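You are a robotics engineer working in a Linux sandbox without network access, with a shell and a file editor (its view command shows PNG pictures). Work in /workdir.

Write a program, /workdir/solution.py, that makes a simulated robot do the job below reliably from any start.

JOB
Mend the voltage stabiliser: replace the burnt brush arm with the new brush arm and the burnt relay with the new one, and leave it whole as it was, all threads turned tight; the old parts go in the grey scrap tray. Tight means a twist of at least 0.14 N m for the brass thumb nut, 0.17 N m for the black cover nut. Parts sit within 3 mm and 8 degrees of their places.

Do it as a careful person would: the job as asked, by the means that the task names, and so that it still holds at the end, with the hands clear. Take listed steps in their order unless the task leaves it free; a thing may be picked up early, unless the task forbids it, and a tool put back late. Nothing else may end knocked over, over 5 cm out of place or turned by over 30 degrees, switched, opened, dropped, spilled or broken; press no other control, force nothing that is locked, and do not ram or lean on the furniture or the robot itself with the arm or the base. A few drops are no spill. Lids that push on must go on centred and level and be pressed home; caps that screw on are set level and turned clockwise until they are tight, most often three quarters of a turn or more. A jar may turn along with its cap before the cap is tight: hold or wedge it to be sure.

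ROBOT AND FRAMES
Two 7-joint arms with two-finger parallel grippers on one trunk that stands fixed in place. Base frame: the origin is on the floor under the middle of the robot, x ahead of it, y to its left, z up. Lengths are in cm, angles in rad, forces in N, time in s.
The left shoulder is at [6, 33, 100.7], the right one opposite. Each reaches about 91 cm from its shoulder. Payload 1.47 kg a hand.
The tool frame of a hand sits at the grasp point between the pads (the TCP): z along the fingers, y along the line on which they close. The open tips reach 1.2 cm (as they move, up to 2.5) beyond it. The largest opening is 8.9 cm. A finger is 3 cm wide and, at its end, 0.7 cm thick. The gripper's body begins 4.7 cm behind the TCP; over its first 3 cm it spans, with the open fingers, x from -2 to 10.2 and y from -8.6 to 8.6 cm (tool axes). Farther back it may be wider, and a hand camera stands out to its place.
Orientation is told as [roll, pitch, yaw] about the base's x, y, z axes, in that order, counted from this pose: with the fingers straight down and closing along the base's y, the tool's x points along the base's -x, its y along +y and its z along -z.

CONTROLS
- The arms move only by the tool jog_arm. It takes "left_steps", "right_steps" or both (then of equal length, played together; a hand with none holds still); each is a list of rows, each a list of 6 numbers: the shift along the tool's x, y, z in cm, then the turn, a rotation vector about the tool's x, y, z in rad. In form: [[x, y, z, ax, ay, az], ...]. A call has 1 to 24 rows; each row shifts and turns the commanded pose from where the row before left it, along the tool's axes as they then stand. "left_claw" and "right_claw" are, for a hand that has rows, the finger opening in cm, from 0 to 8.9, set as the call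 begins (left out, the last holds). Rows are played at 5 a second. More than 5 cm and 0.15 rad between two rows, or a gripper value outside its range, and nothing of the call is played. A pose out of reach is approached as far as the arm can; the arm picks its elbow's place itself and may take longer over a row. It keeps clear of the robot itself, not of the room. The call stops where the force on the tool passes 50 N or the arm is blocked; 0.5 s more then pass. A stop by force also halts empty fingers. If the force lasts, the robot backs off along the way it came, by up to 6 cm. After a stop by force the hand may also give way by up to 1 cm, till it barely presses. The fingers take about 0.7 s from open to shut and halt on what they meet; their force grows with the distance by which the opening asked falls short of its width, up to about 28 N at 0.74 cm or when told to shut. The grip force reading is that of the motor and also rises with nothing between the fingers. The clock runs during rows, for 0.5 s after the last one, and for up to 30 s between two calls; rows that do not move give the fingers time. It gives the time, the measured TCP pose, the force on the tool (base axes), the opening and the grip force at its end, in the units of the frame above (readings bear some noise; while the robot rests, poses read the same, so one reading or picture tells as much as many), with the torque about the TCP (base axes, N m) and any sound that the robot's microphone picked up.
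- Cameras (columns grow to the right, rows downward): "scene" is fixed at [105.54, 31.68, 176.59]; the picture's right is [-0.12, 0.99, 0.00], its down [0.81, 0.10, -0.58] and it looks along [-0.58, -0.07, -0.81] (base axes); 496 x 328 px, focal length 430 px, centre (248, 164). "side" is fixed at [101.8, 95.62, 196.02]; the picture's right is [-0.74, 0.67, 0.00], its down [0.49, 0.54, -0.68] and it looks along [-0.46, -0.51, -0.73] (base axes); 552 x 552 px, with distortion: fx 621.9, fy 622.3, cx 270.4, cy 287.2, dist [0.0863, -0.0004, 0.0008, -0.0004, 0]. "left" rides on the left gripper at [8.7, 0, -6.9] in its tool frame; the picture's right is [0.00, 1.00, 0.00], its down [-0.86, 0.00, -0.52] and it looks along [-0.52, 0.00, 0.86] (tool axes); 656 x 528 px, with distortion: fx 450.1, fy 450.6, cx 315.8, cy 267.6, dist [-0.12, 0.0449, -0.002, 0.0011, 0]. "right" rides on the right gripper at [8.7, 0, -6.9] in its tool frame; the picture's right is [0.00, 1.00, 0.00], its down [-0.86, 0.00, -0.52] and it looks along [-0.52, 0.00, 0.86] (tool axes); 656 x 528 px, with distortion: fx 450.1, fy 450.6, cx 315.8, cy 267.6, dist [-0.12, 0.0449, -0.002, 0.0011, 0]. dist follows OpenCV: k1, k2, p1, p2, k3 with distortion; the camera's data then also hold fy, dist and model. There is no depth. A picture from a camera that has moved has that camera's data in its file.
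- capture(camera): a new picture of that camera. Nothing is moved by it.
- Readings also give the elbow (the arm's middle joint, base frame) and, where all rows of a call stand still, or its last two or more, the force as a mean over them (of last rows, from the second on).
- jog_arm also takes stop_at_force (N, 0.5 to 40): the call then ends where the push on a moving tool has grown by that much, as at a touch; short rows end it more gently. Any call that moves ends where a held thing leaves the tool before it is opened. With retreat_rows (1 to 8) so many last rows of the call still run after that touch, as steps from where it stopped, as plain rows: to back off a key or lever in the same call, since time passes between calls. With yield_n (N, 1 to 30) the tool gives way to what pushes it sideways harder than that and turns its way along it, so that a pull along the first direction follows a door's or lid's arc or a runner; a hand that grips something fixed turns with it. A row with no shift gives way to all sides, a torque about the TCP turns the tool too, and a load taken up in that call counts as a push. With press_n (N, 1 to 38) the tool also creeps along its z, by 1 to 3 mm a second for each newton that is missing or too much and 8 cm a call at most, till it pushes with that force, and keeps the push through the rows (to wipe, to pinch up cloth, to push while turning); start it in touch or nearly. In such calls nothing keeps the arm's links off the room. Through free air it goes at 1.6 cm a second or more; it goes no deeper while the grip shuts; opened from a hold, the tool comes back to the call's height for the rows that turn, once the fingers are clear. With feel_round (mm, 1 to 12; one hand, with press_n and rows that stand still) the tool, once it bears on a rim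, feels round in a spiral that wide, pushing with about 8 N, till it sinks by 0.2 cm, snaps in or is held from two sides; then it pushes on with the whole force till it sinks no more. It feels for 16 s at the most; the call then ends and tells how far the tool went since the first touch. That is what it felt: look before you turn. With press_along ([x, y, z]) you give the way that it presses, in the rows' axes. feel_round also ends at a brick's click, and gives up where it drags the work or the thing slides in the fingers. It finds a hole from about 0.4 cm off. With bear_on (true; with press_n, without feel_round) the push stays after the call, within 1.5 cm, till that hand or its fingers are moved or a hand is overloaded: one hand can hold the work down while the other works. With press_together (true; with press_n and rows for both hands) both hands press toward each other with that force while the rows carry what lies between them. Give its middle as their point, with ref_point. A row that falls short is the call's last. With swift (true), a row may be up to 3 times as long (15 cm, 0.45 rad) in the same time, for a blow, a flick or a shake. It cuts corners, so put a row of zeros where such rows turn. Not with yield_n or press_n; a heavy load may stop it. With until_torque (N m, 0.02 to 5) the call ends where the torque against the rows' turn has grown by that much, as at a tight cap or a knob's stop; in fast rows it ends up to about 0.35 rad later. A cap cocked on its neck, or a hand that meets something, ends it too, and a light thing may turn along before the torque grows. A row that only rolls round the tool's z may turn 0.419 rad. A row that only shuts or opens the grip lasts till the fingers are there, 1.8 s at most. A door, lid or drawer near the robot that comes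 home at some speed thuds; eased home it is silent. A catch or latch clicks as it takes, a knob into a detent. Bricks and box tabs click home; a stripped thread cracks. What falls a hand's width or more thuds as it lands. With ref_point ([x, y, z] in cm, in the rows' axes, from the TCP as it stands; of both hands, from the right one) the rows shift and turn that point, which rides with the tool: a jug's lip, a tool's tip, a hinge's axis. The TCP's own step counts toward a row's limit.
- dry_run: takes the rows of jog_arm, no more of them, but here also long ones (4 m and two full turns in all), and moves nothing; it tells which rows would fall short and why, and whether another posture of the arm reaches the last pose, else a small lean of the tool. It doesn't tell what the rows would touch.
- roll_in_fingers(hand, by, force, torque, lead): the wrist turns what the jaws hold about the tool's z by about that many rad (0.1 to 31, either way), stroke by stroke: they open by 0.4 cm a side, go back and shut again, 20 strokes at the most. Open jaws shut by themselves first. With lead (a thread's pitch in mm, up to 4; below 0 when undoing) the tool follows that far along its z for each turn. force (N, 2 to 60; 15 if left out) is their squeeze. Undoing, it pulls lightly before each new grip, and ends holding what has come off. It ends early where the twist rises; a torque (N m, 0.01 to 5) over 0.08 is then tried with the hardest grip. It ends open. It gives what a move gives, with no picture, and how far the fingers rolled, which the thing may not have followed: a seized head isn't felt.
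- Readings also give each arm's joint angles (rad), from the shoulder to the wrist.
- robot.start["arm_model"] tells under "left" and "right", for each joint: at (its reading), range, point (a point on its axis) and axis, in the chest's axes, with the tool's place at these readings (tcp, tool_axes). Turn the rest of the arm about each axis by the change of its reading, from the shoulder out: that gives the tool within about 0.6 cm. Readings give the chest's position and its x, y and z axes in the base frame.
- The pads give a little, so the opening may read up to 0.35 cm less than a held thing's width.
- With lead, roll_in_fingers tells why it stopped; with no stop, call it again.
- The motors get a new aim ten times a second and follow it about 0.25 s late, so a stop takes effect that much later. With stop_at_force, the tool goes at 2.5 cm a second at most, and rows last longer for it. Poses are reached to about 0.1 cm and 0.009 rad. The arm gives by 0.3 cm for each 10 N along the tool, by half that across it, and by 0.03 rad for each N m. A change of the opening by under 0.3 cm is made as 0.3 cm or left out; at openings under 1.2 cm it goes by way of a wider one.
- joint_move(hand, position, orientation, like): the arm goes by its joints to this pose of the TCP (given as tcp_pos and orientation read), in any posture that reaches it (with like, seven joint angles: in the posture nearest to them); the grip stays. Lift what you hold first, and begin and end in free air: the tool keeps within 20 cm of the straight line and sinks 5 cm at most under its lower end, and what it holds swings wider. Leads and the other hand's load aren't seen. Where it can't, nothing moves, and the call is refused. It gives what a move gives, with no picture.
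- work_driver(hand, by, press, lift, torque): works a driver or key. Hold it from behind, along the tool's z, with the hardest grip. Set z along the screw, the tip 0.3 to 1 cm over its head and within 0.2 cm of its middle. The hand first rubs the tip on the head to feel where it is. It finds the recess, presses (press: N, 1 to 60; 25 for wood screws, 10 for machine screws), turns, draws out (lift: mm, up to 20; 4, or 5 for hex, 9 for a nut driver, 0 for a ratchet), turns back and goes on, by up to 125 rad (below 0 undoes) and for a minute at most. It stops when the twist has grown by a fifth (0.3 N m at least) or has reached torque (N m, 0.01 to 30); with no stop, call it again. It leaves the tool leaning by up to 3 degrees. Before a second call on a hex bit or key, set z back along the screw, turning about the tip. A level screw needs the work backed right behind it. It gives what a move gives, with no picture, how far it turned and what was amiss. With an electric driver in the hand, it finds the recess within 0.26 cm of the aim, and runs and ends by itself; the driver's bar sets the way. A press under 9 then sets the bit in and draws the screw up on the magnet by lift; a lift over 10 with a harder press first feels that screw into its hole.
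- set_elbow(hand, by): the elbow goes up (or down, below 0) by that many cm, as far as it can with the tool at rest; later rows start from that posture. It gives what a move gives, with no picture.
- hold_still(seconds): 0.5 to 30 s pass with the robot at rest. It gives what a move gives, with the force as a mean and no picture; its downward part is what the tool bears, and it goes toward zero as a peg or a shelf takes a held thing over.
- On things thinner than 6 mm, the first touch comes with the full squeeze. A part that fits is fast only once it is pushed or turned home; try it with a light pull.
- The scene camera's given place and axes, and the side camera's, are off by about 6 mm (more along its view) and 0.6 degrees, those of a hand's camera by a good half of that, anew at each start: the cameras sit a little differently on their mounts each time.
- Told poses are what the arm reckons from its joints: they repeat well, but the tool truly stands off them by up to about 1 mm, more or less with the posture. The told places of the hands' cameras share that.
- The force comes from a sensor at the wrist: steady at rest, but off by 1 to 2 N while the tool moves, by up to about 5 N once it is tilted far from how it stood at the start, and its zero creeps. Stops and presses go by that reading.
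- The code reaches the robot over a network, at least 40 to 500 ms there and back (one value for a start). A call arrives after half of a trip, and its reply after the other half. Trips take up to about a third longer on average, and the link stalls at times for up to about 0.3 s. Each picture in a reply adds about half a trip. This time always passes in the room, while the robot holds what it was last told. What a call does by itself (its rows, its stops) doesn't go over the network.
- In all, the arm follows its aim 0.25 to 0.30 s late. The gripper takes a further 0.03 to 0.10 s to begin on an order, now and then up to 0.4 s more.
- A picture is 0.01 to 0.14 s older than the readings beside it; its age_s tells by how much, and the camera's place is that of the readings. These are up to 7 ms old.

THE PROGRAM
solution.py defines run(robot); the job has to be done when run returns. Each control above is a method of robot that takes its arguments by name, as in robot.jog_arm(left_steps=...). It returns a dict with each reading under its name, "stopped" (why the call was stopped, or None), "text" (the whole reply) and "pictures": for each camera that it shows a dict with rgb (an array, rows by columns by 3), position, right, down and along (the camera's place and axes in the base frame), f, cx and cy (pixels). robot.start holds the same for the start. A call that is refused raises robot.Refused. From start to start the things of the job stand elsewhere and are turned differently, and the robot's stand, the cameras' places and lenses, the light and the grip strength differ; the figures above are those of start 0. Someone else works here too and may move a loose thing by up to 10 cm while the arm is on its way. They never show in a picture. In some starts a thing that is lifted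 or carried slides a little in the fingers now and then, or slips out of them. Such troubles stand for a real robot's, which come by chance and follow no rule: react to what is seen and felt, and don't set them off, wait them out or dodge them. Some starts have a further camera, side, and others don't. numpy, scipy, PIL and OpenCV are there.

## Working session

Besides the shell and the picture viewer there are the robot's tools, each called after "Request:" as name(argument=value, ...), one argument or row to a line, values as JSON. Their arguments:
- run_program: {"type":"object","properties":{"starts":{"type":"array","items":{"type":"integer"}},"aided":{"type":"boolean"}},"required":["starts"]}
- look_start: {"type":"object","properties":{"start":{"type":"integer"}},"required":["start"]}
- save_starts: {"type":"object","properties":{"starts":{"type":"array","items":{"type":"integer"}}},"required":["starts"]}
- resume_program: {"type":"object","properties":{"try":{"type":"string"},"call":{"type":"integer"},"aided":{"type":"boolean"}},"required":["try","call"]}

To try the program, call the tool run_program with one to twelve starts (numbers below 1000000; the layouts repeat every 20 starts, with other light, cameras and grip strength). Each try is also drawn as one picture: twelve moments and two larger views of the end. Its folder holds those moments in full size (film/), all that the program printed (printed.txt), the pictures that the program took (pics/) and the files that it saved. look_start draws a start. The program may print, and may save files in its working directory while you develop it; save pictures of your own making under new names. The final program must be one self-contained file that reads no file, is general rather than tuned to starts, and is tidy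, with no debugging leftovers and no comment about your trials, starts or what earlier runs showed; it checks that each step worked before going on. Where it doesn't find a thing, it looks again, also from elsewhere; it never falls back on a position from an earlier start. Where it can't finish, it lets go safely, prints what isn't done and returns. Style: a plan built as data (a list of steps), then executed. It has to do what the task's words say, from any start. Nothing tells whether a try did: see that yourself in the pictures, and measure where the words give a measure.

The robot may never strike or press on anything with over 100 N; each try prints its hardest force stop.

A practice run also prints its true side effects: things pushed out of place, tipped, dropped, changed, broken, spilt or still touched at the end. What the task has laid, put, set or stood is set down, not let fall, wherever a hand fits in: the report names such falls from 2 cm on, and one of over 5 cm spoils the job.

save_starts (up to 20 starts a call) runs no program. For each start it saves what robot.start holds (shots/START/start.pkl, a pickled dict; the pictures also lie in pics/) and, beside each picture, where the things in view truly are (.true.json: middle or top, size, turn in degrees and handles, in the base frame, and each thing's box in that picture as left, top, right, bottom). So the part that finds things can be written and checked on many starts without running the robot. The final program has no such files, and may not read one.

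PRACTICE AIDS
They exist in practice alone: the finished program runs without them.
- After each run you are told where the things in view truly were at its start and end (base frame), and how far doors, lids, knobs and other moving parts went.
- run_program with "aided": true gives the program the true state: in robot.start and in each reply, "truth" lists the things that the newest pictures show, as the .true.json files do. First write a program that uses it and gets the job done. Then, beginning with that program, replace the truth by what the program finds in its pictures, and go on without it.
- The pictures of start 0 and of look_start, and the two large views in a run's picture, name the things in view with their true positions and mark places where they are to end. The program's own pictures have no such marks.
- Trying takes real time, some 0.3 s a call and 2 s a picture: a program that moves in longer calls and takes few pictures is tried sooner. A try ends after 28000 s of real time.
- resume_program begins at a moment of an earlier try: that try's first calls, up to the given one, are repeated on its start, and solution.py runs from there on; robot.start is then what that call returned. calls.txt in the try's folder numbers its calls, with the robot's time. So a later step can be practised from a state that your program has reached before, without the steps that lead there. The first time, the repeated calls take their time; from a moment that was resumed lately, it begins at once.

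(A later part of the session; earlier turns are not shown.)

Request:
run_program(
  starts=[165,170,172,173,174,176],
  aided=true,
)

```text
start 165: the program ran to its end; ended at 1374 s after 788 calls; force stops 0; side effects: none; picture: runs/034_start165/film.png
truly, at the start (base frame, cm): voltage stabiliser middle [62.5, 21.3, 81.1], turned -94.0 degrees; new brush arm middle [62.2, -10.0, 77.6], turned -107.0 degrees; red steel cover middle [62.5, 21.3, 82.4], turned -94.0 degrees; new relay middle [68.0, -11.6, 78.9], turned -106.0 degrees; black cover nut middle [66.1, 14.1, 85.8], turned -94.0 degrees; black cover nut middle [59.0, 28.6, 85.8], turned -94.0 degrees; scrap top [65.3, -30.9, 76.4], turned -81.0 degrees; green spares tray middle [65.1, -10.7, 76.8], turned -106.0 degrees
truly, at the end (base frame, cm): voltage stabiliser middle [62.5, 21.3, 81.1], turned -94.0 degrees; new brush arm middle [62.9, 22.3, 81.8], turned -98.0 degrees; red steel cover middle [62.6, 21.3, 82.4], turned -94.0 degrees; new relay middle [61.4, 16.6, 80.6], turned -93.0 degrees; black cover nut middle [66.0, 14.1, 85.8], turned 170.0 degrees; black cover nut middle [59.0, 28.6, 85.8], turned -97.0 degrees; burnt brush arm middle [65.8, -29.2, 77.0], turned -46.0 degrees; burnt relay middle [64.2, -32.6, 77.4], turned -137.0 degrees; scrap top [65.3, -30.9, 76.4], turned -81.0 degrees
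truly, parts that move: nipper handle turns from 0 (shut) to 30 (open) degrees: 29.8 at the start, 29.8 to 29.8 on the way, 29.8 at the end; iron temperature wheel turns from -125 (shut) to 125 (open) degrees: 25 at the start, 25 to 25 on the way, 25 at the end; tweezer leaf turns from 0 (shut) to 3 (open) degrees: 3.2 at the start, 3.2 to 3.2 on the way, 3.2 at the end
drop first cover nut 102
T#104 the part slipped from the fingers
drop brass nut 287
T#289 the part slipped from the fingers
drop new relay 526
T#528 the part slipped from the fingers
calls 788 time 1373.5

start 170: the program ran to its end; ended at 612 s after 351 calls; force stops 0; side effects: vs arm old was dropped, not set down; picture: runs/034_start170/film.png
truly, at the start (base frame, cm): voltage stabiliser middle [56.3, 23.2, 81.1], turned -112.0 degrees; new brush arm middle [60.7, 1.6, 77.6], turned -87.0 degrees; red steel cover middle [56.3, 23.2, 82.4], turned -112.0 degrees; new relay middle [66.7, 2.1, 78.9], turned -87.0 degrees; black cover nut middle [57.3, 15.2, 85.8], turned -112.0 degrees; black cover nut middle [55.2, 31.2, 85.8], turned -112.0 degrees; scrap top [59.9, -15.3, 76.4], turned -74.0 degrees; green spares tray middle [63.7, 1.9, 76.8], turned -87.0 degrees; grey scrap tray middle [59.9, -15.3, 77.4], turned -74.0 degrees
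truly, at the end (base frame, cm): voltage stabiliser middle [56.3, 23.2, 81.1], turned -112.0 degrees; new brush arm middle [60.7, 1.6, 77.6], turned -87.0 degrees; red steel cover middle [61.1, 50.0, 81.6], turned -113.0 degrees; new relay middle [66.7, 2.1, 78.9], turned -87.0 degrees; brass thumb nut middle [50.0, 9.0, 76.7], turned -139.0 degrees; black cover nut middle [70.0, 37.0, 76.8], turned -106.0 degrees; black cover nut middle [69.0, 17.0, 76.8], turned -79.0 degrees; burnt brush arm middle [62.0, -16.6, 77.2], turned -145.0 degrees; burnt relay middle [53.7, 19.0, 80.6], turned -112.0 degrees; scrap top [59.9, -15.3, 76.4], turned -74.0 degrees
drop cover 193
T#195 the part slipped from the fingers
drop burnt arm 312
T#314 the part slipped from the fingers
T#330 there is no way to grip the burnt arm
T#334 there is no way to grip the burnt arm
T#338 there is no way to grip the burnt arm
T#342 there is no way to grip the burnt arm
T#346 there is no way to grip the burnt arm
GAVE UP 9 ('scrap', 'burnt arm') there is no way to grip the burnt arm
calls 351 time 612.4

start 172: the program ran to its end; ended at 1296 s after 749 calls; force stops 0; side effects: none; picture: runs/034_start172/film.png
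truly, at the start (base frame, cm): voltage stabiliser middle [46.2, 22.1, 81.1], turned -93.0 degrees; new brush arm middle [53.7, -10.0, 77.6], turned -99.0 degrees; red steel cover middle [46.2, 22.1, 82.4], turned -93.0 degrees; new relay middle [59.7, -10.8, 78.9], turned -99.0 degrees; black cover nut middle [49.7, 14.9, 85.8], turned -93.0 degrees; black cover nut middle [42.6, 29.3, 85.8], turned -93.0 degrees; scrap top [45.6, -26.5, 76.4], turned -99.0 degrees; green spares tray middle [56.7, -10.3, 76.8], turned -99.0 degrees; grey scrap tray middle [45.6, -26.5, 77.4], turned -99.0 degrees; large screwdriver middle [81.0, 28.5, 77.1], turned -15.0 degrees
truly, at the end (base frame, cm): voltage stabiliser middle [46.1, 22.1, 81.1], turned -93.0 degrees; new brush arm middle [46.5, 23.1, 81.8], turned -93.0 degrees; red steel cover middle [46.1, 22.2, 82.4], turned -93.0 degrees; new relay middle [45.1, 17.3, 80.5], turned -93.0 degrees; black cover nut middle [49.7, 14.9, 85.8], turned -82.0 degrees; black cover nut middle [42.5, 29.3, 85.8], turned -113.0 degrees; burnt brush arm middle [46.8, -24.6, 77.0], turned -56.0 degrees; burnt relay middle [43.2, -26.5, 77.4], turned -147.0 degrees; scrap top [45.6, -26.5, 76.4], turned -99.0 degrees; grey scrap tray middle [45.6, -26.5, 77.4], turned -99.0 degrees
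truly, parts that move: iron temperature wheel turns from -125 (shut) to 125 (open) degrees: 25 at the start, 25 to 25 on the way, 25 at the end; nipper handle turns from 0 (shut) to 30 (open) degrees: 29.8 at the start, 29.8 to 29.8 on the way, 29.8 at the end; tweezer leaf turns from 0 (shut) to 3 (open) degrees: 3.2 at the start, 3.2 to 3.2 on the way, 3.2 at the end
drop first cover nut 102
T#104 the part slipped from the fingers
drop cover 219
T#221 the part slipped from the fingers
drop new relay 517
T#519 the part slipped from the fingers
calls 749 time 1295.5

start 173: the program ran to its end; ended at 2348 s after 835 calls; force stops 0; side effects: none; picture: runs/034_start173/film.png
truly, at the start (base frame, cm): voltage stabiliser middle [52.9, 17.6, 81.1], turned -66.0 degrees; new brush arm middle [43.4, -1.2, 77.6], turned -96.0 degrees; red steel cover middle [52.9, 17.6, 82.4], turned -66.0 degrees; new relay middle [49.4, -1.7, 78.9], turned -96.0 degrees; black cover nut middle [59.5, 12.9, 85.8], turned -66.0 degrees; black cover nut middle [46.4, 22.3, 85.8], turned -66.0 degrees; scrap top [52.5, -17.2, 76.4], turned -68.0 degrees; large screwdriver middle [81.0, 38.5, 77.1], turned -15.0 degrees; soldering iron cord middle [72.1, 33.5, 76.7]; green spares tray middle [46.4, -1.4, 76.8], turned -96.0 degrees; wire nippers middle [80.8, 43.7, 76.7], turned 5.0 degrees; nipper handle middle [81.6, 39.0, 77.8], turned to 29.8 degrees (shut 0.0, open 30.0)
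truly, at the end (base frame, cm): voltage stabiliser middle [52.9, 17.6, 81.1], turned -66.0 degrees; new brush arm middle [52.9, 18.7, 81.8], turned -64.0 degrees; red steel cover middle [46.0, 44.0, 81.6], turned -66.0 degrees; new relay middle [49.4, -1.7, 78.9], turned -96.0 degrees; brass thumb nut middle [57.0, 33.0, 76.7], turned 127.0 degrees; black cover nut middle [44.1, 10.0, 76.8], turned 87.0 degrees; black cover nut middle [37.9, 13.0, 76.8], turned -9.0 degrees; burnt brush arm middle [53.7, -17.7, 77.0], turned -47.0 degrees; burnt relay middle [54.2, 12.9, 80.6], turned -66.0 degrees; scrap top [52.5, -17.2, 76.4], turned -68.0 degrees
truly, parts that move: nipper handle turns from 0 (shut) to 30 (open) degrees: 29.8 at the start, 29.8 to 29.8 on the way, 29.8 at the end; iron temperature wheel turns from -125 (shut) to 125 (open) degrees: 25 at the start, 25 to 25 on the way, 25 at the end; tweezer leaf turns from 0 (shut) to 3 (open) degrees: 3.2 at the start, 3.2 to 3.2 on the way, 3.2 at the end
drop second cover nut 168
T#170 the part slipped from the fingers
T#364 the part slipped from the fingers
T#476 the brass nut does not get tight
T#561 the brass nut does not get tight
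T#650 the brass nut does not get tight
T#738 the brass nut does not get tight
T#823 the brass nut does not get tight
GAVE UP 11 ('screw_on', 'brass nut') the brass nut does not get tight
calls 835 time 2347.6

start 174: the program ran to its end; ended at 1976 s after 1045 calls; force stops 0; side effects: none; picture: runs/034_start174/film.png
truly, at the start (base frame, cm): voltage stabiliser middle [55.0, 25.0, 81.1], turned -78.0 degrees; new brush arm middle [48.9, -4.1, 77.6], turned -97.0 degrees; red steel cover middle [55.0, 25.0, 82.4], turned -78.0 degrees; new relay middle [54.9, -4.7, 78.9], turned -97.0 degrees; black cover nut middle [60.4, 19.0, 85.8], turned -78.0 degrees; black cover nut middle [49.6, 31.0, 85.8], turned -78.0 degrees; scrap top [49.3, -24.0, 76.4], turned -128.0 degrees; green spares tray middle [51.9, -4.3, 76.8], turned -97.0 degrees; grey scrap tray middle [49.3, -24.0, 77.4], turned -128.0 degrees; large screwdriver middle [86.0, 33.5, 77.1], turned -15.0 degrees; soldering iron cord middle [77.1, 28.5, 76.7]
truly, at the end (base frame, cm): voltage stabiliser middle [55.0, 25.0, 81.1], turned -78.0 degrees; new brush arm middle [55.1, 26.0, 81.8], turned -78.0 degrees; red steel cover middle [59.2, 37.8, 85.2], turned -102.0 degrees; new relay middle [55.2, 20.1, 80.6], turned -77.0 degrees; brass thumb nut middle [54.8, 27.6, 83.3], turned -87.0 degrees; black cover nut middle [44.0, 11.2, 76.8], turned -123.0 degrees; black cover nut middle [59.9, 8.3, 76.8], turned -23.0 degrees; burnt brush arm middle [50.7, -22.4, 77.0], turned -53.0 degrees; burnt relay middle [46.5, -24.5, 78.4], turned -143.0 degrees; scrap top [49.3, -24.0, 76.4], turned -128.0 degrees
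truly, parts that move: iron temperature wheel turns from -125 (shut) to 125 (open) degrees: 25 at the start, 25 to 25 on the way, 25 at the end; nipper handle turns from 0 (shut) to 30 (open) degrees: 29.8 at the start, 29.8 to 29.8 on the way, 29.8 at the end; tweezer leaf turns from 0 (shut) to 3 (open) degrees: 3.2 at the start, 3.2 to 3.2 on the way, 3.2 at the end; pump release button slides from 0 (shut) to 2 (open) mm: -0 at the start, -0 to -0 on the way, -0 at the end; pump plunger slides from 0 (shut) to 40 (open) mm: -0 at the start, -0 to -0 on the way, -0 at the end
drop cover 199
T#201 the part slipped from the fingers
drop cover 563
T#565 the part slipped from the fingers
T#665 the cover is not to be seen
T#758 the cover is not to be seen
T#857 the cover is not to be seen
T#950 the cover is not to be seen
T#1041 the cover is not to be seen
GAVE UP 14 ('put_on', 'cover') the cover is not to be seen
calls 1045 time 1976.1

start 176: the program ran to its end; ended at 3063 s after 1258 calls; force stops 0; side effects: none; picture: runs/034_start176/film.png
truly, at the start (base frame, cm): voltage stabiliser middle [56.5, 20.0, 81.1], turned -113.0 degrees; new brush arm middle [58.2, 1.1, 77.6], turned -103.0 degrees; red steel cover middle [56.5, 20.0, 82.4], turned -113.0 degrees; new relay middle [64.0, -0.2, 78.9], turned -103.0 degrees; black cover nut middle [57.4, 12.0, 85.8], turned -113.0 degrees; black cover nut middle [55.6, 28.0, 85.8], turned -113.0 degrees; scrap top [50.6, -17.4, 76.4], turned -97.0 degrees; green spares tray middle [61.1, 0.5, 76.8], turned -103.0 degrees; grey scrap tray middle [50.6, -17.4, 77.4], turned -97.0 degrees
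truly, at the end (base frame, cm): voltage stabiliser middle [56.5, 20.0, 81.1], turned -113.0 degrees; new brush arm middle [57.4, 20.7, 81.8], turned -113.0 degrees; red steel cover middle [56.6, 20.1, 82.4], turned -113.0 degrees; new relay middle [53.9, 15.9, 80.5], turned -114.0 degrees; black cover nut middle [45.1, 5.9, 76.8], turned 171.0 degrees; black cover nut middle [55.6, 28.0, 85.8], turned -19.0 degrees; burnt brush arm middle [50.6, -19.6, 77.0], turned 133.0 degrees; burnt relay middle [51.8, -15.3, 77.8], turned -153.0 degrees; scrap top [50.6, -17.4, 76.4], turned -97.0 degrees
truly, parts that move: iron temperature wheel turns from -125 (shut) to 125 (open) degrees: 25 at the start, 25 to 25 on the way, 25 at the end; nipper handle turns from 0 (shut) to 30 (open) degrees: 29.8 at the start, 29.8 to 29.8 on the way, 29.8 at the end
drop first cover nut 103
T#105 the part slipped from the fingers
drop second cover nut 199
T#201 the part slipped from the fingers
drop burnt relay 483
T#485 the part slipped from the fingers
T#787 the second cover nut does not get tight
T#884 the second cover nut does not get tight
T#974 the second cover nut does not get tight
T#1062 the second cover nut does not get tight
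T#1155 the second cover nut does not get tight
T#1247 the second cover nut does not get tight
GAVE UP 16 ('screw_on', 'second cover nut') the second cover nut does not get tight
calls 1258 time 3063.0
```

```bash
cd /workdir && cat src/e_bench.py
```

```text
# ---------------------------------------------------------------- what is known of the bench

BENCH_GUESS = 76.0
GOOD = 0.5  # the grade from which a fit is believed
FIXTURES = ("cover", "chassis", "spares tray", "scrap tray")


class Bench:
    """Where the things are, and the looks and moves of the left hand that keep track of them."""

    def __init__(self, robot):
        self.robot = robot
        self.left, self.right = Hand(robot, "left"), Hand(robot, "right")
        self.level = BENCH_GUESS
        self.at = {}  # where each thing was last seen or put
        self.solids = {name: list(shape.solids) for name, shape in SHAPES.items()}
        self.fitted = {"chassis", "cover", "first cover nut", "second cover nut",
                       "brass nut", "burnt arm", "burnt relay"}
        self.seats = {name: seat.pose for name, seat in SEATS.items()}
        self.astray = set()  # the parts that may have fallen over or away
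        self.held, self.grip, self.grasp = None, None, None  # the part in the left hand, and its pose in the tool's frame
        self.grid = np.stack(np.meshgrid(np.arange(15.0, 95), np.arange(-60.0, 110), indexing="ij"), -1)
        self.top, self.bare = None, None  # the cells of the grid that are on the bench, and where its wood is bare
        self.reserved = {}  # the places kept free for things
        self.label = None  # the print on the new relay, by which its ends and sides are told apart

    def seat(self, name):
        return self.at["chassis"] @ self.seats[name]

    def middle(self, name):
        return self.at[name] @ SHAPES[name].middle

    def casing(self):
        """What is to be seen of the stabiliser."""
        return "cover" if "cover" in self.fitted else "chassis"

    def update(self, name, pose):
        """Notes a thing's new pose; what is fitted to the stabiliser goes along with it."""
        if name == self.casing():
            change = pose @ self.at[name].inverse()
            self.at.update({other: change @ self.at[other] for other in self.fitted if other in self.at})
        self.at[name] = pose

    def relief(self, without=None):
        """The heights of all things but the part in the hand; of one more, only the body is left out."""
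        return Relief(self.level, [pose @ solid for name, pose in self.at.items()
                                   if name != self.held and (name == without or name not in self.astray)
                                   for solid in self.solids[name][name == without:]])

    # ---- moving

    def travel(self, goal, claw=None):
        """Goes to a pose, or to as near above it as is safe, in an arc over what stands in the way."""
        hand, relief, gap = self.left, self.relief(), 1.2 if self.held else 2.0
        load = self.grasp @ SHAPES[self.held].points if self.held else np.zeros((0, 3))

        def clear(pose, *openings):
            points = np.concatenate([load, *(p for o in openings for p in hand_points(round(o, 1), round(o, 1)))])
            return pose.p[2] + gap - relief.gap(pose @ points, 2.0)

        openings = hand.opening, hand.opening if claw is None else claw
        if clear(hand.pose, *openings) > hand.pose.p[2] + 0.3:
            hand.move(hand.within_reach(hand.pose.at_height(clear(hand.pose, *openings))), pace=1.5)
        if hand.swivel > 1.4 and not self.held:
            self.straighten()
        way = hand.way_to(hand.within_reach(goal.at_height(max(goal.p[2], clear(goal, *openings)))), 2.8)
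        need, index = np.array([clear(pose, *openings) for pose in way]), np.arange(len(way))
        heights = (need - 2.0 * np.maximum(np.abs(index - index[:, None]) - 1, 0)).max(1)
        way = [hand.within_reach(pose.at_height(max(height, pose.p[2]))) for pose, height in zip(way, heights)]
        if way[0].p[2] > hand.pose.p[2] + 1:
            hand.move(way[0], pace=2.0)
        hand.arrive([hand.pose] + way[1:], claw)

    def straighten(self):
        """Brings the left arm back to its usual posture, high over the bench."""
        hand = self.left
        high = hand.pose.at_height(max(hand.pose.p[2], self.level + 24))
        hand.feel(hand.within_reach(high), 15, 0.5)
        ahead = hand.linkage.shoulder + 48 * rot_z(hand.linkage.bearing(high.p))[:, 0]
        hand.swing(hand.down_at(ahead).at_height(self.level + 26))

    def descend(self, goal, claw=None):
        """Goes to above a pose, and then warily down to it."""
        self.travel(goal, claw)
        if length(goal.p - self.left.pose.p) > 0.3 and self.left.feel(goal, 7, 0.5):
            raise Trouble("the hand met something on its way down")

    # ---- looking

    def look(self):
        """A picture of the left camera, with the part in the hand left out."""
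        view = self.left.view()
        return view.hide(view.tool @ self.grasp @ SHAPES[self.held].points) if self.held else view

    def look_at(self, place, distance, twist=None):
        """A picture from over a place; with no twist given, the wrist stays about as it is."""
        twist = np.clip(self.left.twist, -2, 2) if twist is None else twist
        self.travel(self.left.over(place, distance, twist), None if self.held else 7.0)
        return self.look()

    def sight(self, name, view, span=0.0):
        """Fits a thing in a view, at or within a span of where it was last seen."""
        shape, last = SHAPES[name], self.at[name]
        free = (0, 1, 5) if self.left.mount.any() else (0, 1, 2, 5)
        pose, grade = match([view], shape, around(last, 0.25), free)
        if grade < 0.65 and span:
            elsewhere, rival = spot(view, shape, last, span, free, partial(self.vacant, name))
            if rival > grade + 0.1:
                pose, grade = elsewhere, rival
        if grade < GOOD:
            return False
        if shape.period == np.pi and pose.R[:, 0] @ last.R[:, 0] < 0:
            pose = ends_swapped(shape, pose, pose.R[:, 2])
        self.update(name, pose.at_height(last.p[2]))
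        return True

    def vacant(self, name, places):
        """At which of some places a thing can be: a big one only on the bench, a part not inside another one."""
        if name in FIXTURES:
            cells = np.clip(places[:, :2] - self.grid[0, 0], 0, np.array(self.top.shape) - 1)
            return self.top[tuple(cells.round().astype(int).T)] > 0
        others = set(self.at) - {name, self.held, *self.astray, *self.fitted, *FIXTURES}
        return np.all([np.ones(len(places)), *[np.hypot(*(places - self.middle(o)).T[:2]) > 1.6 for o in others]], 0)

    def find(self, name, twist=None):
        """Looks for a thing from above its last place, and then from elsewhere."""
        if name in self.fitted:
            name = self.casing()
        if name not in self.astray:
            near = 15 if name in FIXTURES else 11
            for distance, turn in ((near, twist), (22, 0.0), (22, 2.1), (22, -2.1))[:4 if name in FIXTURES else 2]:
                last = self.at[name]
                if self.sight(name, self.look_at(self.aim(name), distance, turn), 13):
                    if self.at[name].away(last) > 1:
                        self.look_round(name)
                        self.sight(name, self.look_at(self.aim(name), near, twist), 2)
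                    return
        if name in FIXTURES and name not in self.astray:
            raise Trouble(f"the {name} is not to be seen")
        self.locate(name)

    def aim(self, name):
        """The place to point at for a good view of a thing."""
        return self.at[name] @ [0, 0, 4] if name in ("cover", "chassis") else self.middle(name)

    def look_round(self, name):
        """Checks on the big things beside one that has moved."""
        beside = [other for other in FIXTURES if other not in (name, self.held, *self.astray)
                  and (other not in self.fitted or other == self.casing()) and self.at[other].away(self.at[name]) < 20]
        for other in beside:
            self.sight(other, self.look_at(self.aim(other), 20), 13)

    def locate(self, name):
        """Searches for a part that may lie anywhere and on any side, in wider and wider steps along the bench."""
        self.astray.add(name)
        self.fitted.discard(name)
        shape, last = SHAPES[name], self.middle(name)
        for shift in ((0, 0), (0, 0), (-6, 16), (-6, -16), (8, 16), (8, -16), (0, 36), (0, -36)):
            centre = np.r_[last[:2] + shift, self.level + 2]
            turn = np.clip(self.left.twist, -0.5, 0.5)
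            views = [self.look_at(centre, 21, turn + twist) for twist in (0.0, 2.0, -2.0)]
            for other in FIXTURES:
                if other != name and other not in self.fitted - {self.casing()} and length(self.aim(other) - centre) < 16:
                    self.sight(other, views[0], 13)
            pose, grade = self.scan(name, views, centre)
            if grade > 0.3:
                views = [self.look_at(pose @ shape.middle, 12, turn + twist) for twist in (-2.0, 0.0, 2.0)]
                pose, grade = refit(views, shape, pose)
            if grade >= 0.42:
                if name == "new relay" and self.label is not None:
                    pose = right_way_round(views, shape, pose, RELAY_LID, self.label)
                self.at[name] = at_rest(shape, pose)
                self.astray.discard(name)
                self.note_if_fitted(name)
                return
        raise Trouble(f"the {name} is not to be seen")

    def scan(self, name, views, centre):
        """The best fit of a stray part in some views, lying on whatever is near a centre."""
        shape, relief = SHAPES[name], self.relief()
        if name == "cover":
            seeds = [Pose(centre).at_height(self.level + z) for z in (-0.8, 1.4)]
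            return max((spot(view, shape, seed, 16, range(6)) for view in views for seed in seeds), key=lambda m: m[1])
        places = centre + lattice(15, 0.4, np.arange(-1.6, 11, 0.45))
        lying = (places[:, 2] > relief.under(places, 0) - 0.1) & (places[:, 2] < relief.under(places, 1.2) + shape.size)
        return hunt(views, shape, places[lying & self.vacant(name, places)])

    def note_if_fitted(self, name):
        """Counts a part that has dropped back onto its stud or into its socket as fitted."""
        if name not in self.seats or any(SEATS[other] is SEATS[name] for other in self.fitted & set(SEATS)):
            return
        offset = self.seat(name).inverse() @ self.at[name]
        if length(offset.p[:2]) < 0.5 and offset.tilt < 0.25 and abs(offset.p[2]) < 0.7 * SEATS[name].entry:
            self.fitted.add(name)

    # ---- the first looks

    def survey(self):
        """Finds the stabiliser, the trays and the bare bench."""
        height = BENCH_GUESS + 30
        self.right.swing(pointing_down(44, -20, height, -0.3))
        views = [self.right.view()]
        self.right.move(self.right_rest())
        self.left.swing(pointing_down(44, 58, height, -0.3))
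        views.append(self.left.view())
        for y, yaw in ((30, 0.9), (6, 0.4)):
            self.left.move(pointing_down(48, y, height, yaw))
            views.append(self.left.view())
        views.append(room_view(self.robot.capture(camera="scene")["pictures"]["scene"]))
        self.map_bench(views)
        seed = upright(55, 10, BENCH_GUESS)
        for name in ("cover", "spares tray", "scrap tray"):
            for y in (-5, 20, 45, None):
                pose, grade = max((spot(view, SHAPES[name], seed, 55, (0, 1, 2, 5), partial(self.vacant, name))
                                   for view in views[::-1]), key=lambda m: m[1])
                if grade >= GOOD + 0.05 or y is None:
                    break
                self.left.move(self.left.over(np.array([58, y, BENCH_GUESS]), 32, 1.5))
                views.append(self.left.view())
            if grade < GOOD:
                raise Trouble(f"the {name} is not to be seen")
            self.at[name] = pose.at_height(BENCH_GUESS)
        self.at["chassis"] = self.at["cover"]
        self.at.update({name: self.seat(name) for name in ("first cover nut", "second cover nut")})

    def map_bench(self, views):
        cells = np.dstack([self.grid, np.full(self.grid.shape[:2], self.level)])
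        wood, votes = 0.0, 0.0
        for view in views:
            pixels = view.project(cells)
            seen = view.sees(pixels) & ((cells - view.camera.p) @ view.camera.R[:, 2] > 5)
            wood = wood + seen * view.sample(cv2.GaussianBlur(view.cue("wood"), (0, 0), 2), pixels)
            votes = votes + seen
        self.bare = cv2.medianBlur((wood > 0.4 * np.maximum(votes, 1)).astype(np.uint8), 5)
        broad = cv2.morphologyEx(self.bare, cv2.MORPH_OPEN, np.ones((5, 5)))
        patches = [p for p in cv2.findContours(broad, cv2.RETR_EXTERNAL, 1)[0] if cv2.contourArea(p) > 150]
        if not patches:
            raise Trouble("the bench is not to be seen")
        corners = cv2.boxPoints(cv2.minAreaRect(np.concatenate(patches)))
        self.top = cv2.fillConvexPoly(np.zeros_like(broad), corners.round().astype(np.int32), 1)

    def right_rest(self):
        return pointing_down(28, -52, self.level + 30, 1.2)

    def touch(self, point, yaw):
        """Feels with the shut finger tips for a surface near a point, and gives its height."""
        hand = self.left
        probe = pointing_down(*point, yaw).raised(tip_reach(0))
        probe = min(probe, probe.turned(np.pi), key=lambda pose: abs(hand.twist_at(pose)))
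        self.descend(probe.raised(1.8), 0)
        if not hand.feel(probe.raised(-1.8), 3, 0.2):
            raise Trouble("the finger tips found nothing to touch")
        touched = hand.pose
        hand.move(touched.raised(0.5))
        hand.feel(touched.raised(-0.4), 3, 0.06)
        return hand.pose.p[2] - tip_reach(0)

    def calibrate(self):
        """Feels for the height of the cover, and corrects the left camera's mount by views of it."""
        hand = self.left
        hand.mount[:] = 0
        self.find("cover", 0.0)
        cover = self.at["cover"]
        points = [cover @ [-s * 2.5, s * 3.6, COVER_TOP] for s in (1, -1)]
        self.level = self.touch(min(points, key=lambda p: hand.overreach(pointing_down(*p))), cover.yaw) - COVER_TOP
        rise = self.level - cover.p[2]
        self.at = {name: pose.raised(rise) for name, pose in self.at.items()}
        along, views = rot_z(hand.linkage.bearing(cover.p)), []
        for shift, twist, height in (((0, 0), -2.3, 17), ((0, 0), -0.8, 23), ((0, 0), 0.8, 17), ((0, 0), 2.3, 23),
                                     ((-6, 6), 1.2, 18), ((-6, -6), -1.2, 18)):
            self.travel(hand.down_at(cover.p + along @ [*shift, rise + height], twist), 8.9)
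            views.append(hand.view())
        nuts = [piece for s in (1, -1) for piece in (circle(7 * s, 4 * s, 10.6, 1.17, "-red", -1),
                                                     circle(7 * s, 4 * s, 10.6, 0.27, count=12))]
        edges = Samples(*SHAPES["cover"].edges.pieces, *nuts)
        pose, share, _ = fit(views, edges, self.at["cover"], reaches=(24, 16, 10, 6, 4, 3, 2), calibrate=True)
        if share < 0.6 or length(hand.mount[:3]) > 1.5:
            raise Trouble("the camera's views of the cover do not agree")
        self.update("cover", pose)

    def find_spares(self):
        """Finds the new parts in their tray."""
        self.find("spares tray", 0.0)
        tray = self.at["spares tray"]
        views = [self.look_at(tray.p, 16, twist) for twist in (0.6, -1.5)]
        for name, height in (("new arm", 1.4), ("new relay", 1.7)):
            pose, grade = max((spot(view, SHAPES[name], tray.raised(height), 7) for view in views), key=lambda m: m[1])
            if grade >= GOOD:
                self.at[name] = pose
                self.solids["spares tray"].append(tray.inverse() @ pose @ HOLDERS[name])
            else:
                self.at[name] = tray
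                self.locate(name)
        if self.at["new relay"].R[:, 0] @ self.at["new arm"].R[:, 0] < 0:
            self.at["new relay"] = self.at["new relay"].turned(np.pi)
        prints = [lettering(view, RELAY_LID, self.at["new relay"]) for view in views]
        self.label = max((p for p in prints if p is not None), key=np.std, default=None)

    def inspect(self):
        """Finds which way round the open chassis stands, and where its parts sit."""
        chassis, shape = self.at["chassis"], SHAPES["chassis"]
        for twist in (None, 2.1, -2.1):
            view = self.look_at(self.aim("chassis"), 17, twist)
            pose, grade = match([view], shape, around(chassis, 0.25) + around(chassis.turned(np.pi), 0.25))
            if grade < GOOD:
                pose, grade = spot(view, shape, chassis, 13)
            if grade >= GOOD:
                break
        else:
            raise Trouble("the open chassis is not to be seen")
        if np.cos(pose.yaw - chassis.yaw) < 0:
            for name in ("cover", "first cover nut", "second cover nut"):
                self.seats[name] = upright(0, 0, 0, np.pi) @ self.seats[name]
        self.at["chassis"] = pose
        self.at.update({name: self.seat(name) for name in ("brass nut", "burnt arm", "burnt relay")})

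    # ---- free places

    def free_places(self, name, footprint):
        """Poses on the bare bench that have room for a footprint, the nearest to the stabiliser first."""
        taken = np.ones_like(self.bare)
        for other, pose in [*self.at.items(), *self.reserved.items()]:
            if other != name or other in self.fitted:
                outline = (pose @ SHAPES[other].points)[:, :2] - self.grid[0, 0]
                cv2.fillConvexPoly(taken, cv2.convexHull(outline[:, ::-1].round().astype(np.int32)), 0)
        bare, top, clear = (cv2.distanceTransform(np.pad(m, 1), cv2.DIST_L2, 5)[1:-1, 1:-1]
                            for m in (self.bare, self.top, taken))
        room = np.min([bare + 1.5, top + 1.5 * (name == "cover"), clear], 0) * self.bare
        chassis, shoulder, found = self.at["chassis"], self.left.linkage.shoulder, []
        for turn in (0, 0.5, -0.5, 1, -1, np.pi / 2)[:6 if len(footprint) > 1 else 1]:
            cells = np.argwhere(room > 3)
            spread = (footprint @ rot_z(chassis.yaw + turn).T)[:, :2].round().astype(int)
            covered = np.clip(cells[:, None] + spread, 0, np.array(room.shape) - 1)
            for cell, least in zip(cells, room[covered[..., 0], covered[..., 1]].min(1)):
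                pose = upright(*self.grid[tuple(cell)], self.level, chassis.yaw + turn)
                radius = length((pose.p - shoulder)[:2])
                if least > 3 and 36 < radius < 68:
                    awkward = 4 * abs(turn) + max(45 - radius, 0, 4 * (radius - 64))
                    found.append((pose.away(chassis) + 6 * max(8.5 - least, 0) + awkward, pose))
        return [pose for _, pose in sorted(found, key=lambda f: f[0])]
```

```bash
cd /workdir && cat dev/lg.sh && cat src/c_things.py
```

```text
#!/bin/sh
# lg.sh RUN FROM TO : compact log between call numbers
awk -v a=$2 -v b=$3 '/^  #[0-9]+ /{n=substr($1,2)+0} n>=a&&n<=b' /workdir/runs/$1*/log.txt | grep -v "capture" | sed 's/ q3,7=[-0-9.]*,/ q/; s/steps=//; s/stop_at_force/saf/; s/stopped in row [0-9]* ([a-z]* hand)://; s/; the commanded pose is now the measured one//; s/the force on the tool.*//; s/-> l /> /; s/  */ /g; s/ mount .*//; s/0,0,0,0,0,0.0/0/; s/,0,0,-\?0.0\]/]/' | cut -c1-${4:-200}


# ---------------------------------------------------------------- the things of the job


class Shape:
    """The model of a thing. Its frame lies at its foot, with x along its long side.

    `solids` are convex sets of points that enclose it; of a part, the first is the one to be held.
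    `size` is its radius, `cue` its material, and it looks the same after a turn by `period` (0: after any).
    `rests` are the ways in which a part may come to lie, and `aim` is where it is best held.
    """

    def __init__(self, edges, marks, solids, size, period, cue="", rests=(np.eye(3),), aim=None):
        self.edges, self.marks, self.solids, self.size, self.period = edges, marks, solids, size, period
        self.cue, self.rests = cue, rests
        self.points = np.concatenate(solids)
        self.low, self.high = solids[0].min(0), solids[0].max(0)
        self.middle = (self.low + self.high) / 2
        self.aim = self.middle if aim is None else np.array(aim, float)


WALL_TOP, COVER_TOP, STUD_TOP = 8.8, 9.0, 10.2
HUB = (-2.6, 0.4)  # the middle of the coil, on the chassis
PITCH = 0.1
ON_SIDE, ON_END, ON_TOP = rot([np.pi / 2, 0, 0]), rot([0, np.pi / 2, 0]), rot([np.pi, 0, 0])


def nut_shape(radius, height, cue):
    holes = on_face(UP, circle(0, 0, height, 0.27, count=16)) + on_face(-UP, circle(0, 0, 0, 0.27, count=16))
    return Shape(Samples(*drum_ridges(radius, height, cue, 32), *holes),
                 Samples(*halo(drum_ridges(radius, height, cue, 10), 0.4, 0.45)),
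                 [drum(0, 0, (0, height), radius)], 1.8, 0, cue, (np.eye(3), ON_SIDE))


def arm_shape(cue):
    body = (-0.9, 4), (-0.8, 0.8), (0, 1)
    top = on_face(UP, *rectangle((2.1, 3.8), (-0.3, 0.3), 1.02, "yellow", gap=0.12),
                  circle(0, 0, 1, 0.27, count=12), circle(1.2, 0, 1, 0.21, count=12))
    underside = on_face(-UP, circle(0, 0, 0, 0.27, count=12), circle(1.2, 0, 0, 0.21, count=12))
    strip = spots("yellow", [(2.4, 0, 1), (3, 0, 1), (3.5, 0, 1)], UP)
    return Shape(Samples(*box_ridges(body, cue, 0.2), *top, *underside),
                 Samples(*halo(box_ridges(body, cue, 1.2), 0.3, 0.6), strip),
                 [block(*body, 1), block((3, 3.7), (-0.3, 0.3), (-0.6, 0))], 2.5, 2 * np.pi, cue,
                 (np.eye(3), ON_TOP, ON_SIDE, ON_SIDE.T, ON_END.T), (0.7, 0, 0.5))


def relay_shape(cue):
    body = (-1.4, 1.4), (-1.05, 1.05), (0, 3.3)
    return Shape(Samples(*box_ridges(body, cue, 0.17)), Samples(*halo(box_ridges(body, cue, 1), 0.35, 0.6)),
                 [block(*body, 1), block((-0.75, 0.75), (-0.3, 0.3), (-0.8, 0))], 2.4, np.pi, cue,
                 (np.eye(3), ON_SIDE, ON_END))


def tray_shape(half_x, half_y, height, cue):
    x, y = np.array([-half_x, half_x]), np.array([-half_y, half_y])
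    edges = Samples(*rectangle(x, y, height, cue, -1, 0.3, 1), *rectangle(x, y, 0.1, "", 1, 0.6, 1),
                    *rectangle(x + [0.3, -0.3], y + [0.3, -0.3], height, "", 1, 0.6, 1))
    marks = Samples(*rectangle(x * 0.82, y * 0.82, height / 2, cue, gap=3),
                    *[piece for other in ("-" + cue, "wood") for z, facing in ((height, -1), (0, 1))
                      for piece in rectangle(x * 1.18, y * 1.18, z, other, facing, 3)])
    rims = [block(x, s * (half_y - np.array([0, 0.7])), (0, height)) for s in (1, -1)]
    rims += [block(s * (half_x - np.array([0, 0.7])), y, (0, height)) for s in (1, -1)]
    return Shape(edges, marks, [block(x, y, (0, 0.35)), *rims], 8.5, np.pi)


def cover_shape():
    x, y = (-8.55, 8.55), (-6.1, 6.1)
    skirts = [edge((8.55 * e, *a), (8.55 * e, *b), out, "red", (e, 0, 0), 0.6) for e in (1, -1)
              for a, b, out in (((-6.1, 0.8), (6.1, 0.8), (0, 0, -1)), ((-6.1, 1), (-6.1, 8.5), (0, -1, 0)),
                                ((6.1, 1), (6.1, 8.5), (0, 1, 0)))]
    edges = Samples(*rectangle(x, y, COVER_TOP, "red", -1, 0.3, 0.3),
                    *rectangle(x, y, COVER_TOP, "", 1, 0.4, 0.3), *skirts)
    marks = Samples(*rectangle((-7.4, 7.4), (-5, 5), COVER_TOP, "red", gap=3),
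                    *[spots("red", [(8.55 * e, -5, 2), (8.55 * e, 5, 2)], (e, 0, 0)) for e in (1, -1)],
                    spots("cool", [(-2.5, 0, 12), (0, 0, 12), (2.5, 0, 12)]),
                    *rectangle((-9.7, 9.7), (-7.2, 7.2), COVER_TOP, "-red", -1, 3),
                    spots("-red", [(a, b, COVER_TOP) for a in (-6, 0, 6) for b in (-7.2, 7.2)]))
    solids = [block((-4.2, 4.2), (-0.7, 0.7), (9.8, 12), 2), block(x, y, (WALL_TOP, COVER_TOP), 2),
              *[block((8.55 * e,), y, (0.8, COVER_TOP), 2) for e in (1, -1)]]
    return Shape(edges, marks, solids, 7.0, np.pi, "red")


def chassis_shape():
    x, sides = (-8.2, 8.2), ((-6, -5.7), (5.7, 6))
    walls = [block(x, y, (0, WALL_TOP)) for y in sides]
    screens = walls + [block((-5.8, 0.6), (-2.8, 3.6), (0, 4.9))]
    rims = [piece for y in sides for piece in rectangle(x, y, WALL_TOP, "white", gap=0.7)]
    ends = [edge((8.19 * e, *a), (8.19 * e, *b), (e, 0, 0), "white", (-e, 0, 0), 0.45) for e in (1, -1)
            for a, b in (((-5.7, 0.84), (5.7, 0.84)), ((-5.7, 1), (-5.7, WALL_TOP)), ((5.7, 1), (5.7, WALL_TOP)))]
    board = rectangle((2.2, 7.75), (-3.2, 2.8), 1.26, "green", gap=0.4)
    coil = [circle(*HUB, 5.01, 2.88, count=40), circle(*HUB, 5.53, 1.7, "", -1)]
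    marks = Samples(circle(*HUB, 5, 3.3, "brown", count=10),
                    spots("green", [(7.2, 2.2, 1.26), (5.5, 2.2, 1.26), (7.3, -2.8, 1.26)]),
                    spots("white", [(a, b, 7.5) for a in (-7, -3.5, 0, 3.5, 7) for b in (-5.69, 5.69)]),
                    *rectangle((-9.4, 9.4), (-7, 7), WALL_TOP, "-white", -1, 3), solids=screens)
    solids = [block(x, (-6, 6), (0, 0.85)), *walls, block((2.2, 7.75), (-3.2, 2.8), (0, 1.4)),
              block((3.2, 6.35), (-2, 0.4), (0, 3.3)), drum(3, 1.9, (0, 2.7), 0.45),
              drum(*HUB, (0, 5), 4.05, 24), drum(*HUB, (0, 5.55), 1.7), drum(*HUB, (0, 7.65), 0.25),
              *[drum(7 * s, 4 * s, (0, z), r) for s in (1, -1) for z, r in ((WALL_TOP, 0.5), (STUD_TOP, 0.25))]]
    return Shape(Samples(*rims, *ends, *board, *coil, solids=screens), marks, solids, 7.0, 2 * np.pi)


BLACK_NUT = nut_shape(1.17, 1.6, "cool")
SHAPES = {"cover": cover_shape(), "chassis": chassis_shape(),
          "spares tray": tray_shape(5.5, 7, 1.6, "green"), "scrap tray": tray_shape(6.5, 5.5, 2.8, "cool"),
          "first cover nut": BLACK_NUT, "second cover nut": BLACK_NUT, "brass nut": nut_shape(1.08, 1.5, "brass"),
          "burnt arm": arm_shape("soot"), "new arm": arm_shape("white"),
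          "burnt relay": relay_shape("brown"), "new relay": relay_shape("yellow")}

# Where the parts belong on the chassis, and how far above that they first meet a stud or the socket.
Seat = namedtuple("Seat", "pose entry")
ARM_SEAT, RELAY_SEAT = Seat(upright(*HUB, 5.6), 2.05), Seat(upright(4.8, -0.8, 3.3), 0.8)
SEATS = {"cover": Seat(upright(0, 0, 0), 1.4), "brass nut": Seat(upright(*HUB, 6.6), 1.05),
         "first cover nut": Seat(upright(7, 4, COVER_TOP), 1.2),
         "second cover nut": Seat(upright(-7, -4, COVER_TOP), 1.2),
         "burnt arm": ARM_SEAT, "new arm": ARM_SEAT, "burnt relay": RELAY_SEAT, "new relay": RELAY_SEAT}

RELAY_LID = np.stack(np.meshgrid(np.arange(-1.3, 1.31, 0.04), np.arange(-0.92, 0.93, 0.04), 3.3), -1)[:, :, 0]

# The blocks that the new parts stand on in their tray, in the parts' frames.
HOLDERS = {"new arm": block((-0.9, 2.7), (-1.05, 1.05), (-1, 0)),
           "new relay": block((-1.8, 1.8), (-1.4, 1.4), (-1.3, -0.8))}
```

```bash
cd /workdir && grep -n "STEP\|TROUBLE\|FORCED\|DROP" runs/034_start173/log.txt | cut -c1-160 | head -40; echo; grep -n "STEP\|TROUBLE\|FORCED\|DROP" runs/034_start176/log.txt | cut -c1-160 | head -40
```

```text
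1:STEP 0 ('survey',) call 0 t0 level 76.00 mount [0.0, 0.0, 0.0, 0.0, 0.0, 0.0]
2:DROP PLAN {15: 2.866795814218088, 5: 7.142586255167423, 16: 6.089939066085105}
53:STEP 1 ('calibrate',) call 12 t27.2 level 76.00 mount [0.0, 0.0, 0.0, 0.0, 0.0, 0.0]
77:STEP 2 ('find_spares',) call 33 t81.4 level 75.91 mount [-0.0049, -0.0336, 0.8519, 0.0019, 0.0008, 0.0066]
93:STEP 3 ('make_room',) call 39 t93.5 level 75.91 mount [-0.0049, -0.0336, 0.8519, 0.0019, 0.0008, 0.0066]
98:STEP 4 ('take_off', 'first cover nut') call 41 t98.8 level 75.91 mount [-0.0049, -0.0336, 0.8519, 0.0019, 0.0008, 0.0066]
169:STEP 5 ('take_off', 'second cover nut') call 107 t246.4 level 75.91 mount [-0.0049, -0.0336, 0.8519, 0.0019, 0.0008, 0.0066]
237:FORCED DROP second cover nut
240:TROUBLE the part slipped from the fingers @ descend>travel>arrive>follow>jog>read
282:STEP 6 ('take_off', 'cover') call 202 t448.5 level 75.91 mount [-0.0049, -0.0336, 0.8519, 0.0019, 0.0008, 0.0066]
307:STEP 7 ('inspect',) call 222 t486.2 level 75.91 mount [-0.0049, -0.0336, 0.8519, 0.0019, 0.0008, 0.0066]
316:STEP 8 ('take_off', 'brass nut') call 225 t491.1 level 75.91 mount [-0.0049, -0.0336, 0.8519, 0.0019, 0.0008, 0.0066]
387:STEP 9 ('scrap', 'burnt arm') call 290 t627.4 level 75.91 mount [-0.0049, -0.0336, 0.8519, 0.0019, 0.0008, 0.0066]
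429:STEP 10 ('put_on', 'new arm') call 316 t671.5 level 75.91 mount [-0.0049, -0.0336, 0.8519, 0.0019, 0.0008, 0.0066]
472:STEP 11 ('screw_on', 'brass nut') call 346 t723.1 level 75.91 mount [-0.0049, -0.0336, 0.8519, 0.0019, 0.0008, 0.0066]
497:TROUBLE the part slipped from the fingers @ travel>move>arrive>follow>jog>read
639:TROUBLE the brass nut does not get tight @ _run_module_as_main>_run_code><module>>run>attempt>screw_on
739:TROUBLE the brass nut does not get tight @ _run_module_as_main>_run_code><module>>run>attempt>screw_on
843:TROUBLE the brass nut does not get tight @ _run_module_as_main>_run_code><module>>run>attempt>screw_on
945:TROUBLE the brass nut does not get tight @ _run_module_as_main>_run_code><module>>run>attempt>screw_on
1043:TROUBLE the brass nut does not get tight @ _run_module_as_main>_run_code><module>>run>attempt>screw_on

1:STEP 0 ('survey',) call 0 t0 level 76.00 mount [0.0, 0.0, 0.0, 0.0, 0.0, 0.0]
2:DROP PLAN {4: 3.5177879317164944, 5: 7.269492685966927, 12: 4.02521648171619}
53:STEP 1 ('calibrate',) call 12 t30.3 level 76.00 mount [0.0, 0.0, 0.0, 0.0, 0.0, 0.0]
79:STEP 2 ('find_spares',) call 33 t76.8 level 75.94 mount [-0.2133, -0.0826, -0.1649, -0.0003, -0.0038, 0.0062]
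95:STEP 3 ('make_room',) call 39 t86.7 level 75.94 mount [-0.2133, -0.0826, -0.1649, -0.0003, -0.0038, 0.0062]
100:STEP 4 ('take_off', 'first cover nut') call 41 t91.5 level 75.94 mount [-0.2133, -0.0826, -0.1649, -0.0003, -0.0038, 0.0062]
167:FORCED DROP first cover nut
170:TROUBLE the part slipped from the fingers @ descend>travel>arrive>follow>jog>read
211:STEP 5 ('take_off', 'second cover nut') call 137 t273.7 level 75.94 mount [-0.2133, -0.0826, -0.1649, -0.0003, -0.0038, 0.0062]
279:FORCED DROP second cover nut
282:TROUBLE the part slipped from the fingers @ set_down>descend>feel>follow>jog>read
323:STEP 6 ('take_off', 'cover') call 234 t458.4 level 75.94 mount [-0.2133, -0.0826, -0.1649, -0.0003, -0.0038, 0.0062]
346:STEP 7 ('inspect',) call 253 t491.3 level 75.94 mount [-0.2133, -0.0826, -0.1649, -0.0003, -0.0038, 0.0062]
351:STEP 8 ('take_off', 'brass nut') call 256 t495.8 level 75.94 mount [-0.2133, -0.0826, -0.1649, -0.0003, -0.0038, 0.0062]
420:STEP 9 ('scrap', 'burnt arm') call 321 t620.1 level 75.94 mount [-0.2133, -0.0826, -0.1649, -0.0003, -0.0038, 0.0062]
453:STEP 10 ('put_on', 'new arm') call 345 t656.4 level 75.94 mount [-0.2133, -0.0826, -0.1649, -0.0003, -0.0038, 0.0062]
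486:STEP 11 ('screw_on', 'brass nut') call 368 t694.3 level 75.94 mount [-0.2133, -0.0826, -0.1649, -0.0003, -0.0038, 0.0062]
575:STEP 12 ('scrap', 'burnt relay') call 445 t847.3 level 75.94 mount [-0.2133, -0.0826, -0.1649, -0.0003, -0.0038, 0.0062]
617:FORCED DROP burnt relay
620:TROUBLE the part slipped from the fingers @ stand_by>travel>arrive>follow>jog>read
676:STEP 13 ('plug_in', 'new relay') call 527 t989.6 level 75.94 mount [-0.2133, -0.0826, -0.1649, -0.0003, -0.0038, 0.0062]
739:STEP 14 ('put_on', 'cover') call 579 t1088.4 level 75.94 mount [-0.2133, -0.0826, -0.1649, -0.0003, -0.0038, 0.0062]
773:STEP 15 ('screw_on', 'first cover nut') call 605 t1129.9 level 75.94 mount [-0.2133, -0.0826, -0.1649, -0.0003, -0.0038, 0.0062]
859:STEP 16 ('screw_on', 'second cover nut') call 679 t1284.5 level 75.94 mount [-0.2133, -0.0826, -0.1649, -0.0003, -0.0038, 0.0062]
996:TROUBLE the second cover nut does not get tight @ _run_module_as_main>_run_code><module>>run>attempt>screw_on
1108:TROUBLE the second cover nut does not get tight @ _run_module_as_main>_run_code><module>>run>attempt>screw_on
1215:TROUBLE the second cover nut does not get tight @ _run_module_as_main>_run_code><module>>run>attempt>screw_on
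1320:TROUBLE the second cover nut does not get tight @ _run_module_as_main>_run_code><module>>run>attempt>screw_on
1427:TROUBLE the second cover nut does not get tight @ _run_module_as_main>_run_code><module>>run>attempt>screw_on
1535:TROUBLE the second cover nut does not get tight @ _run_module_as_main>_run_code><module>>run>attempt>screw_on
```

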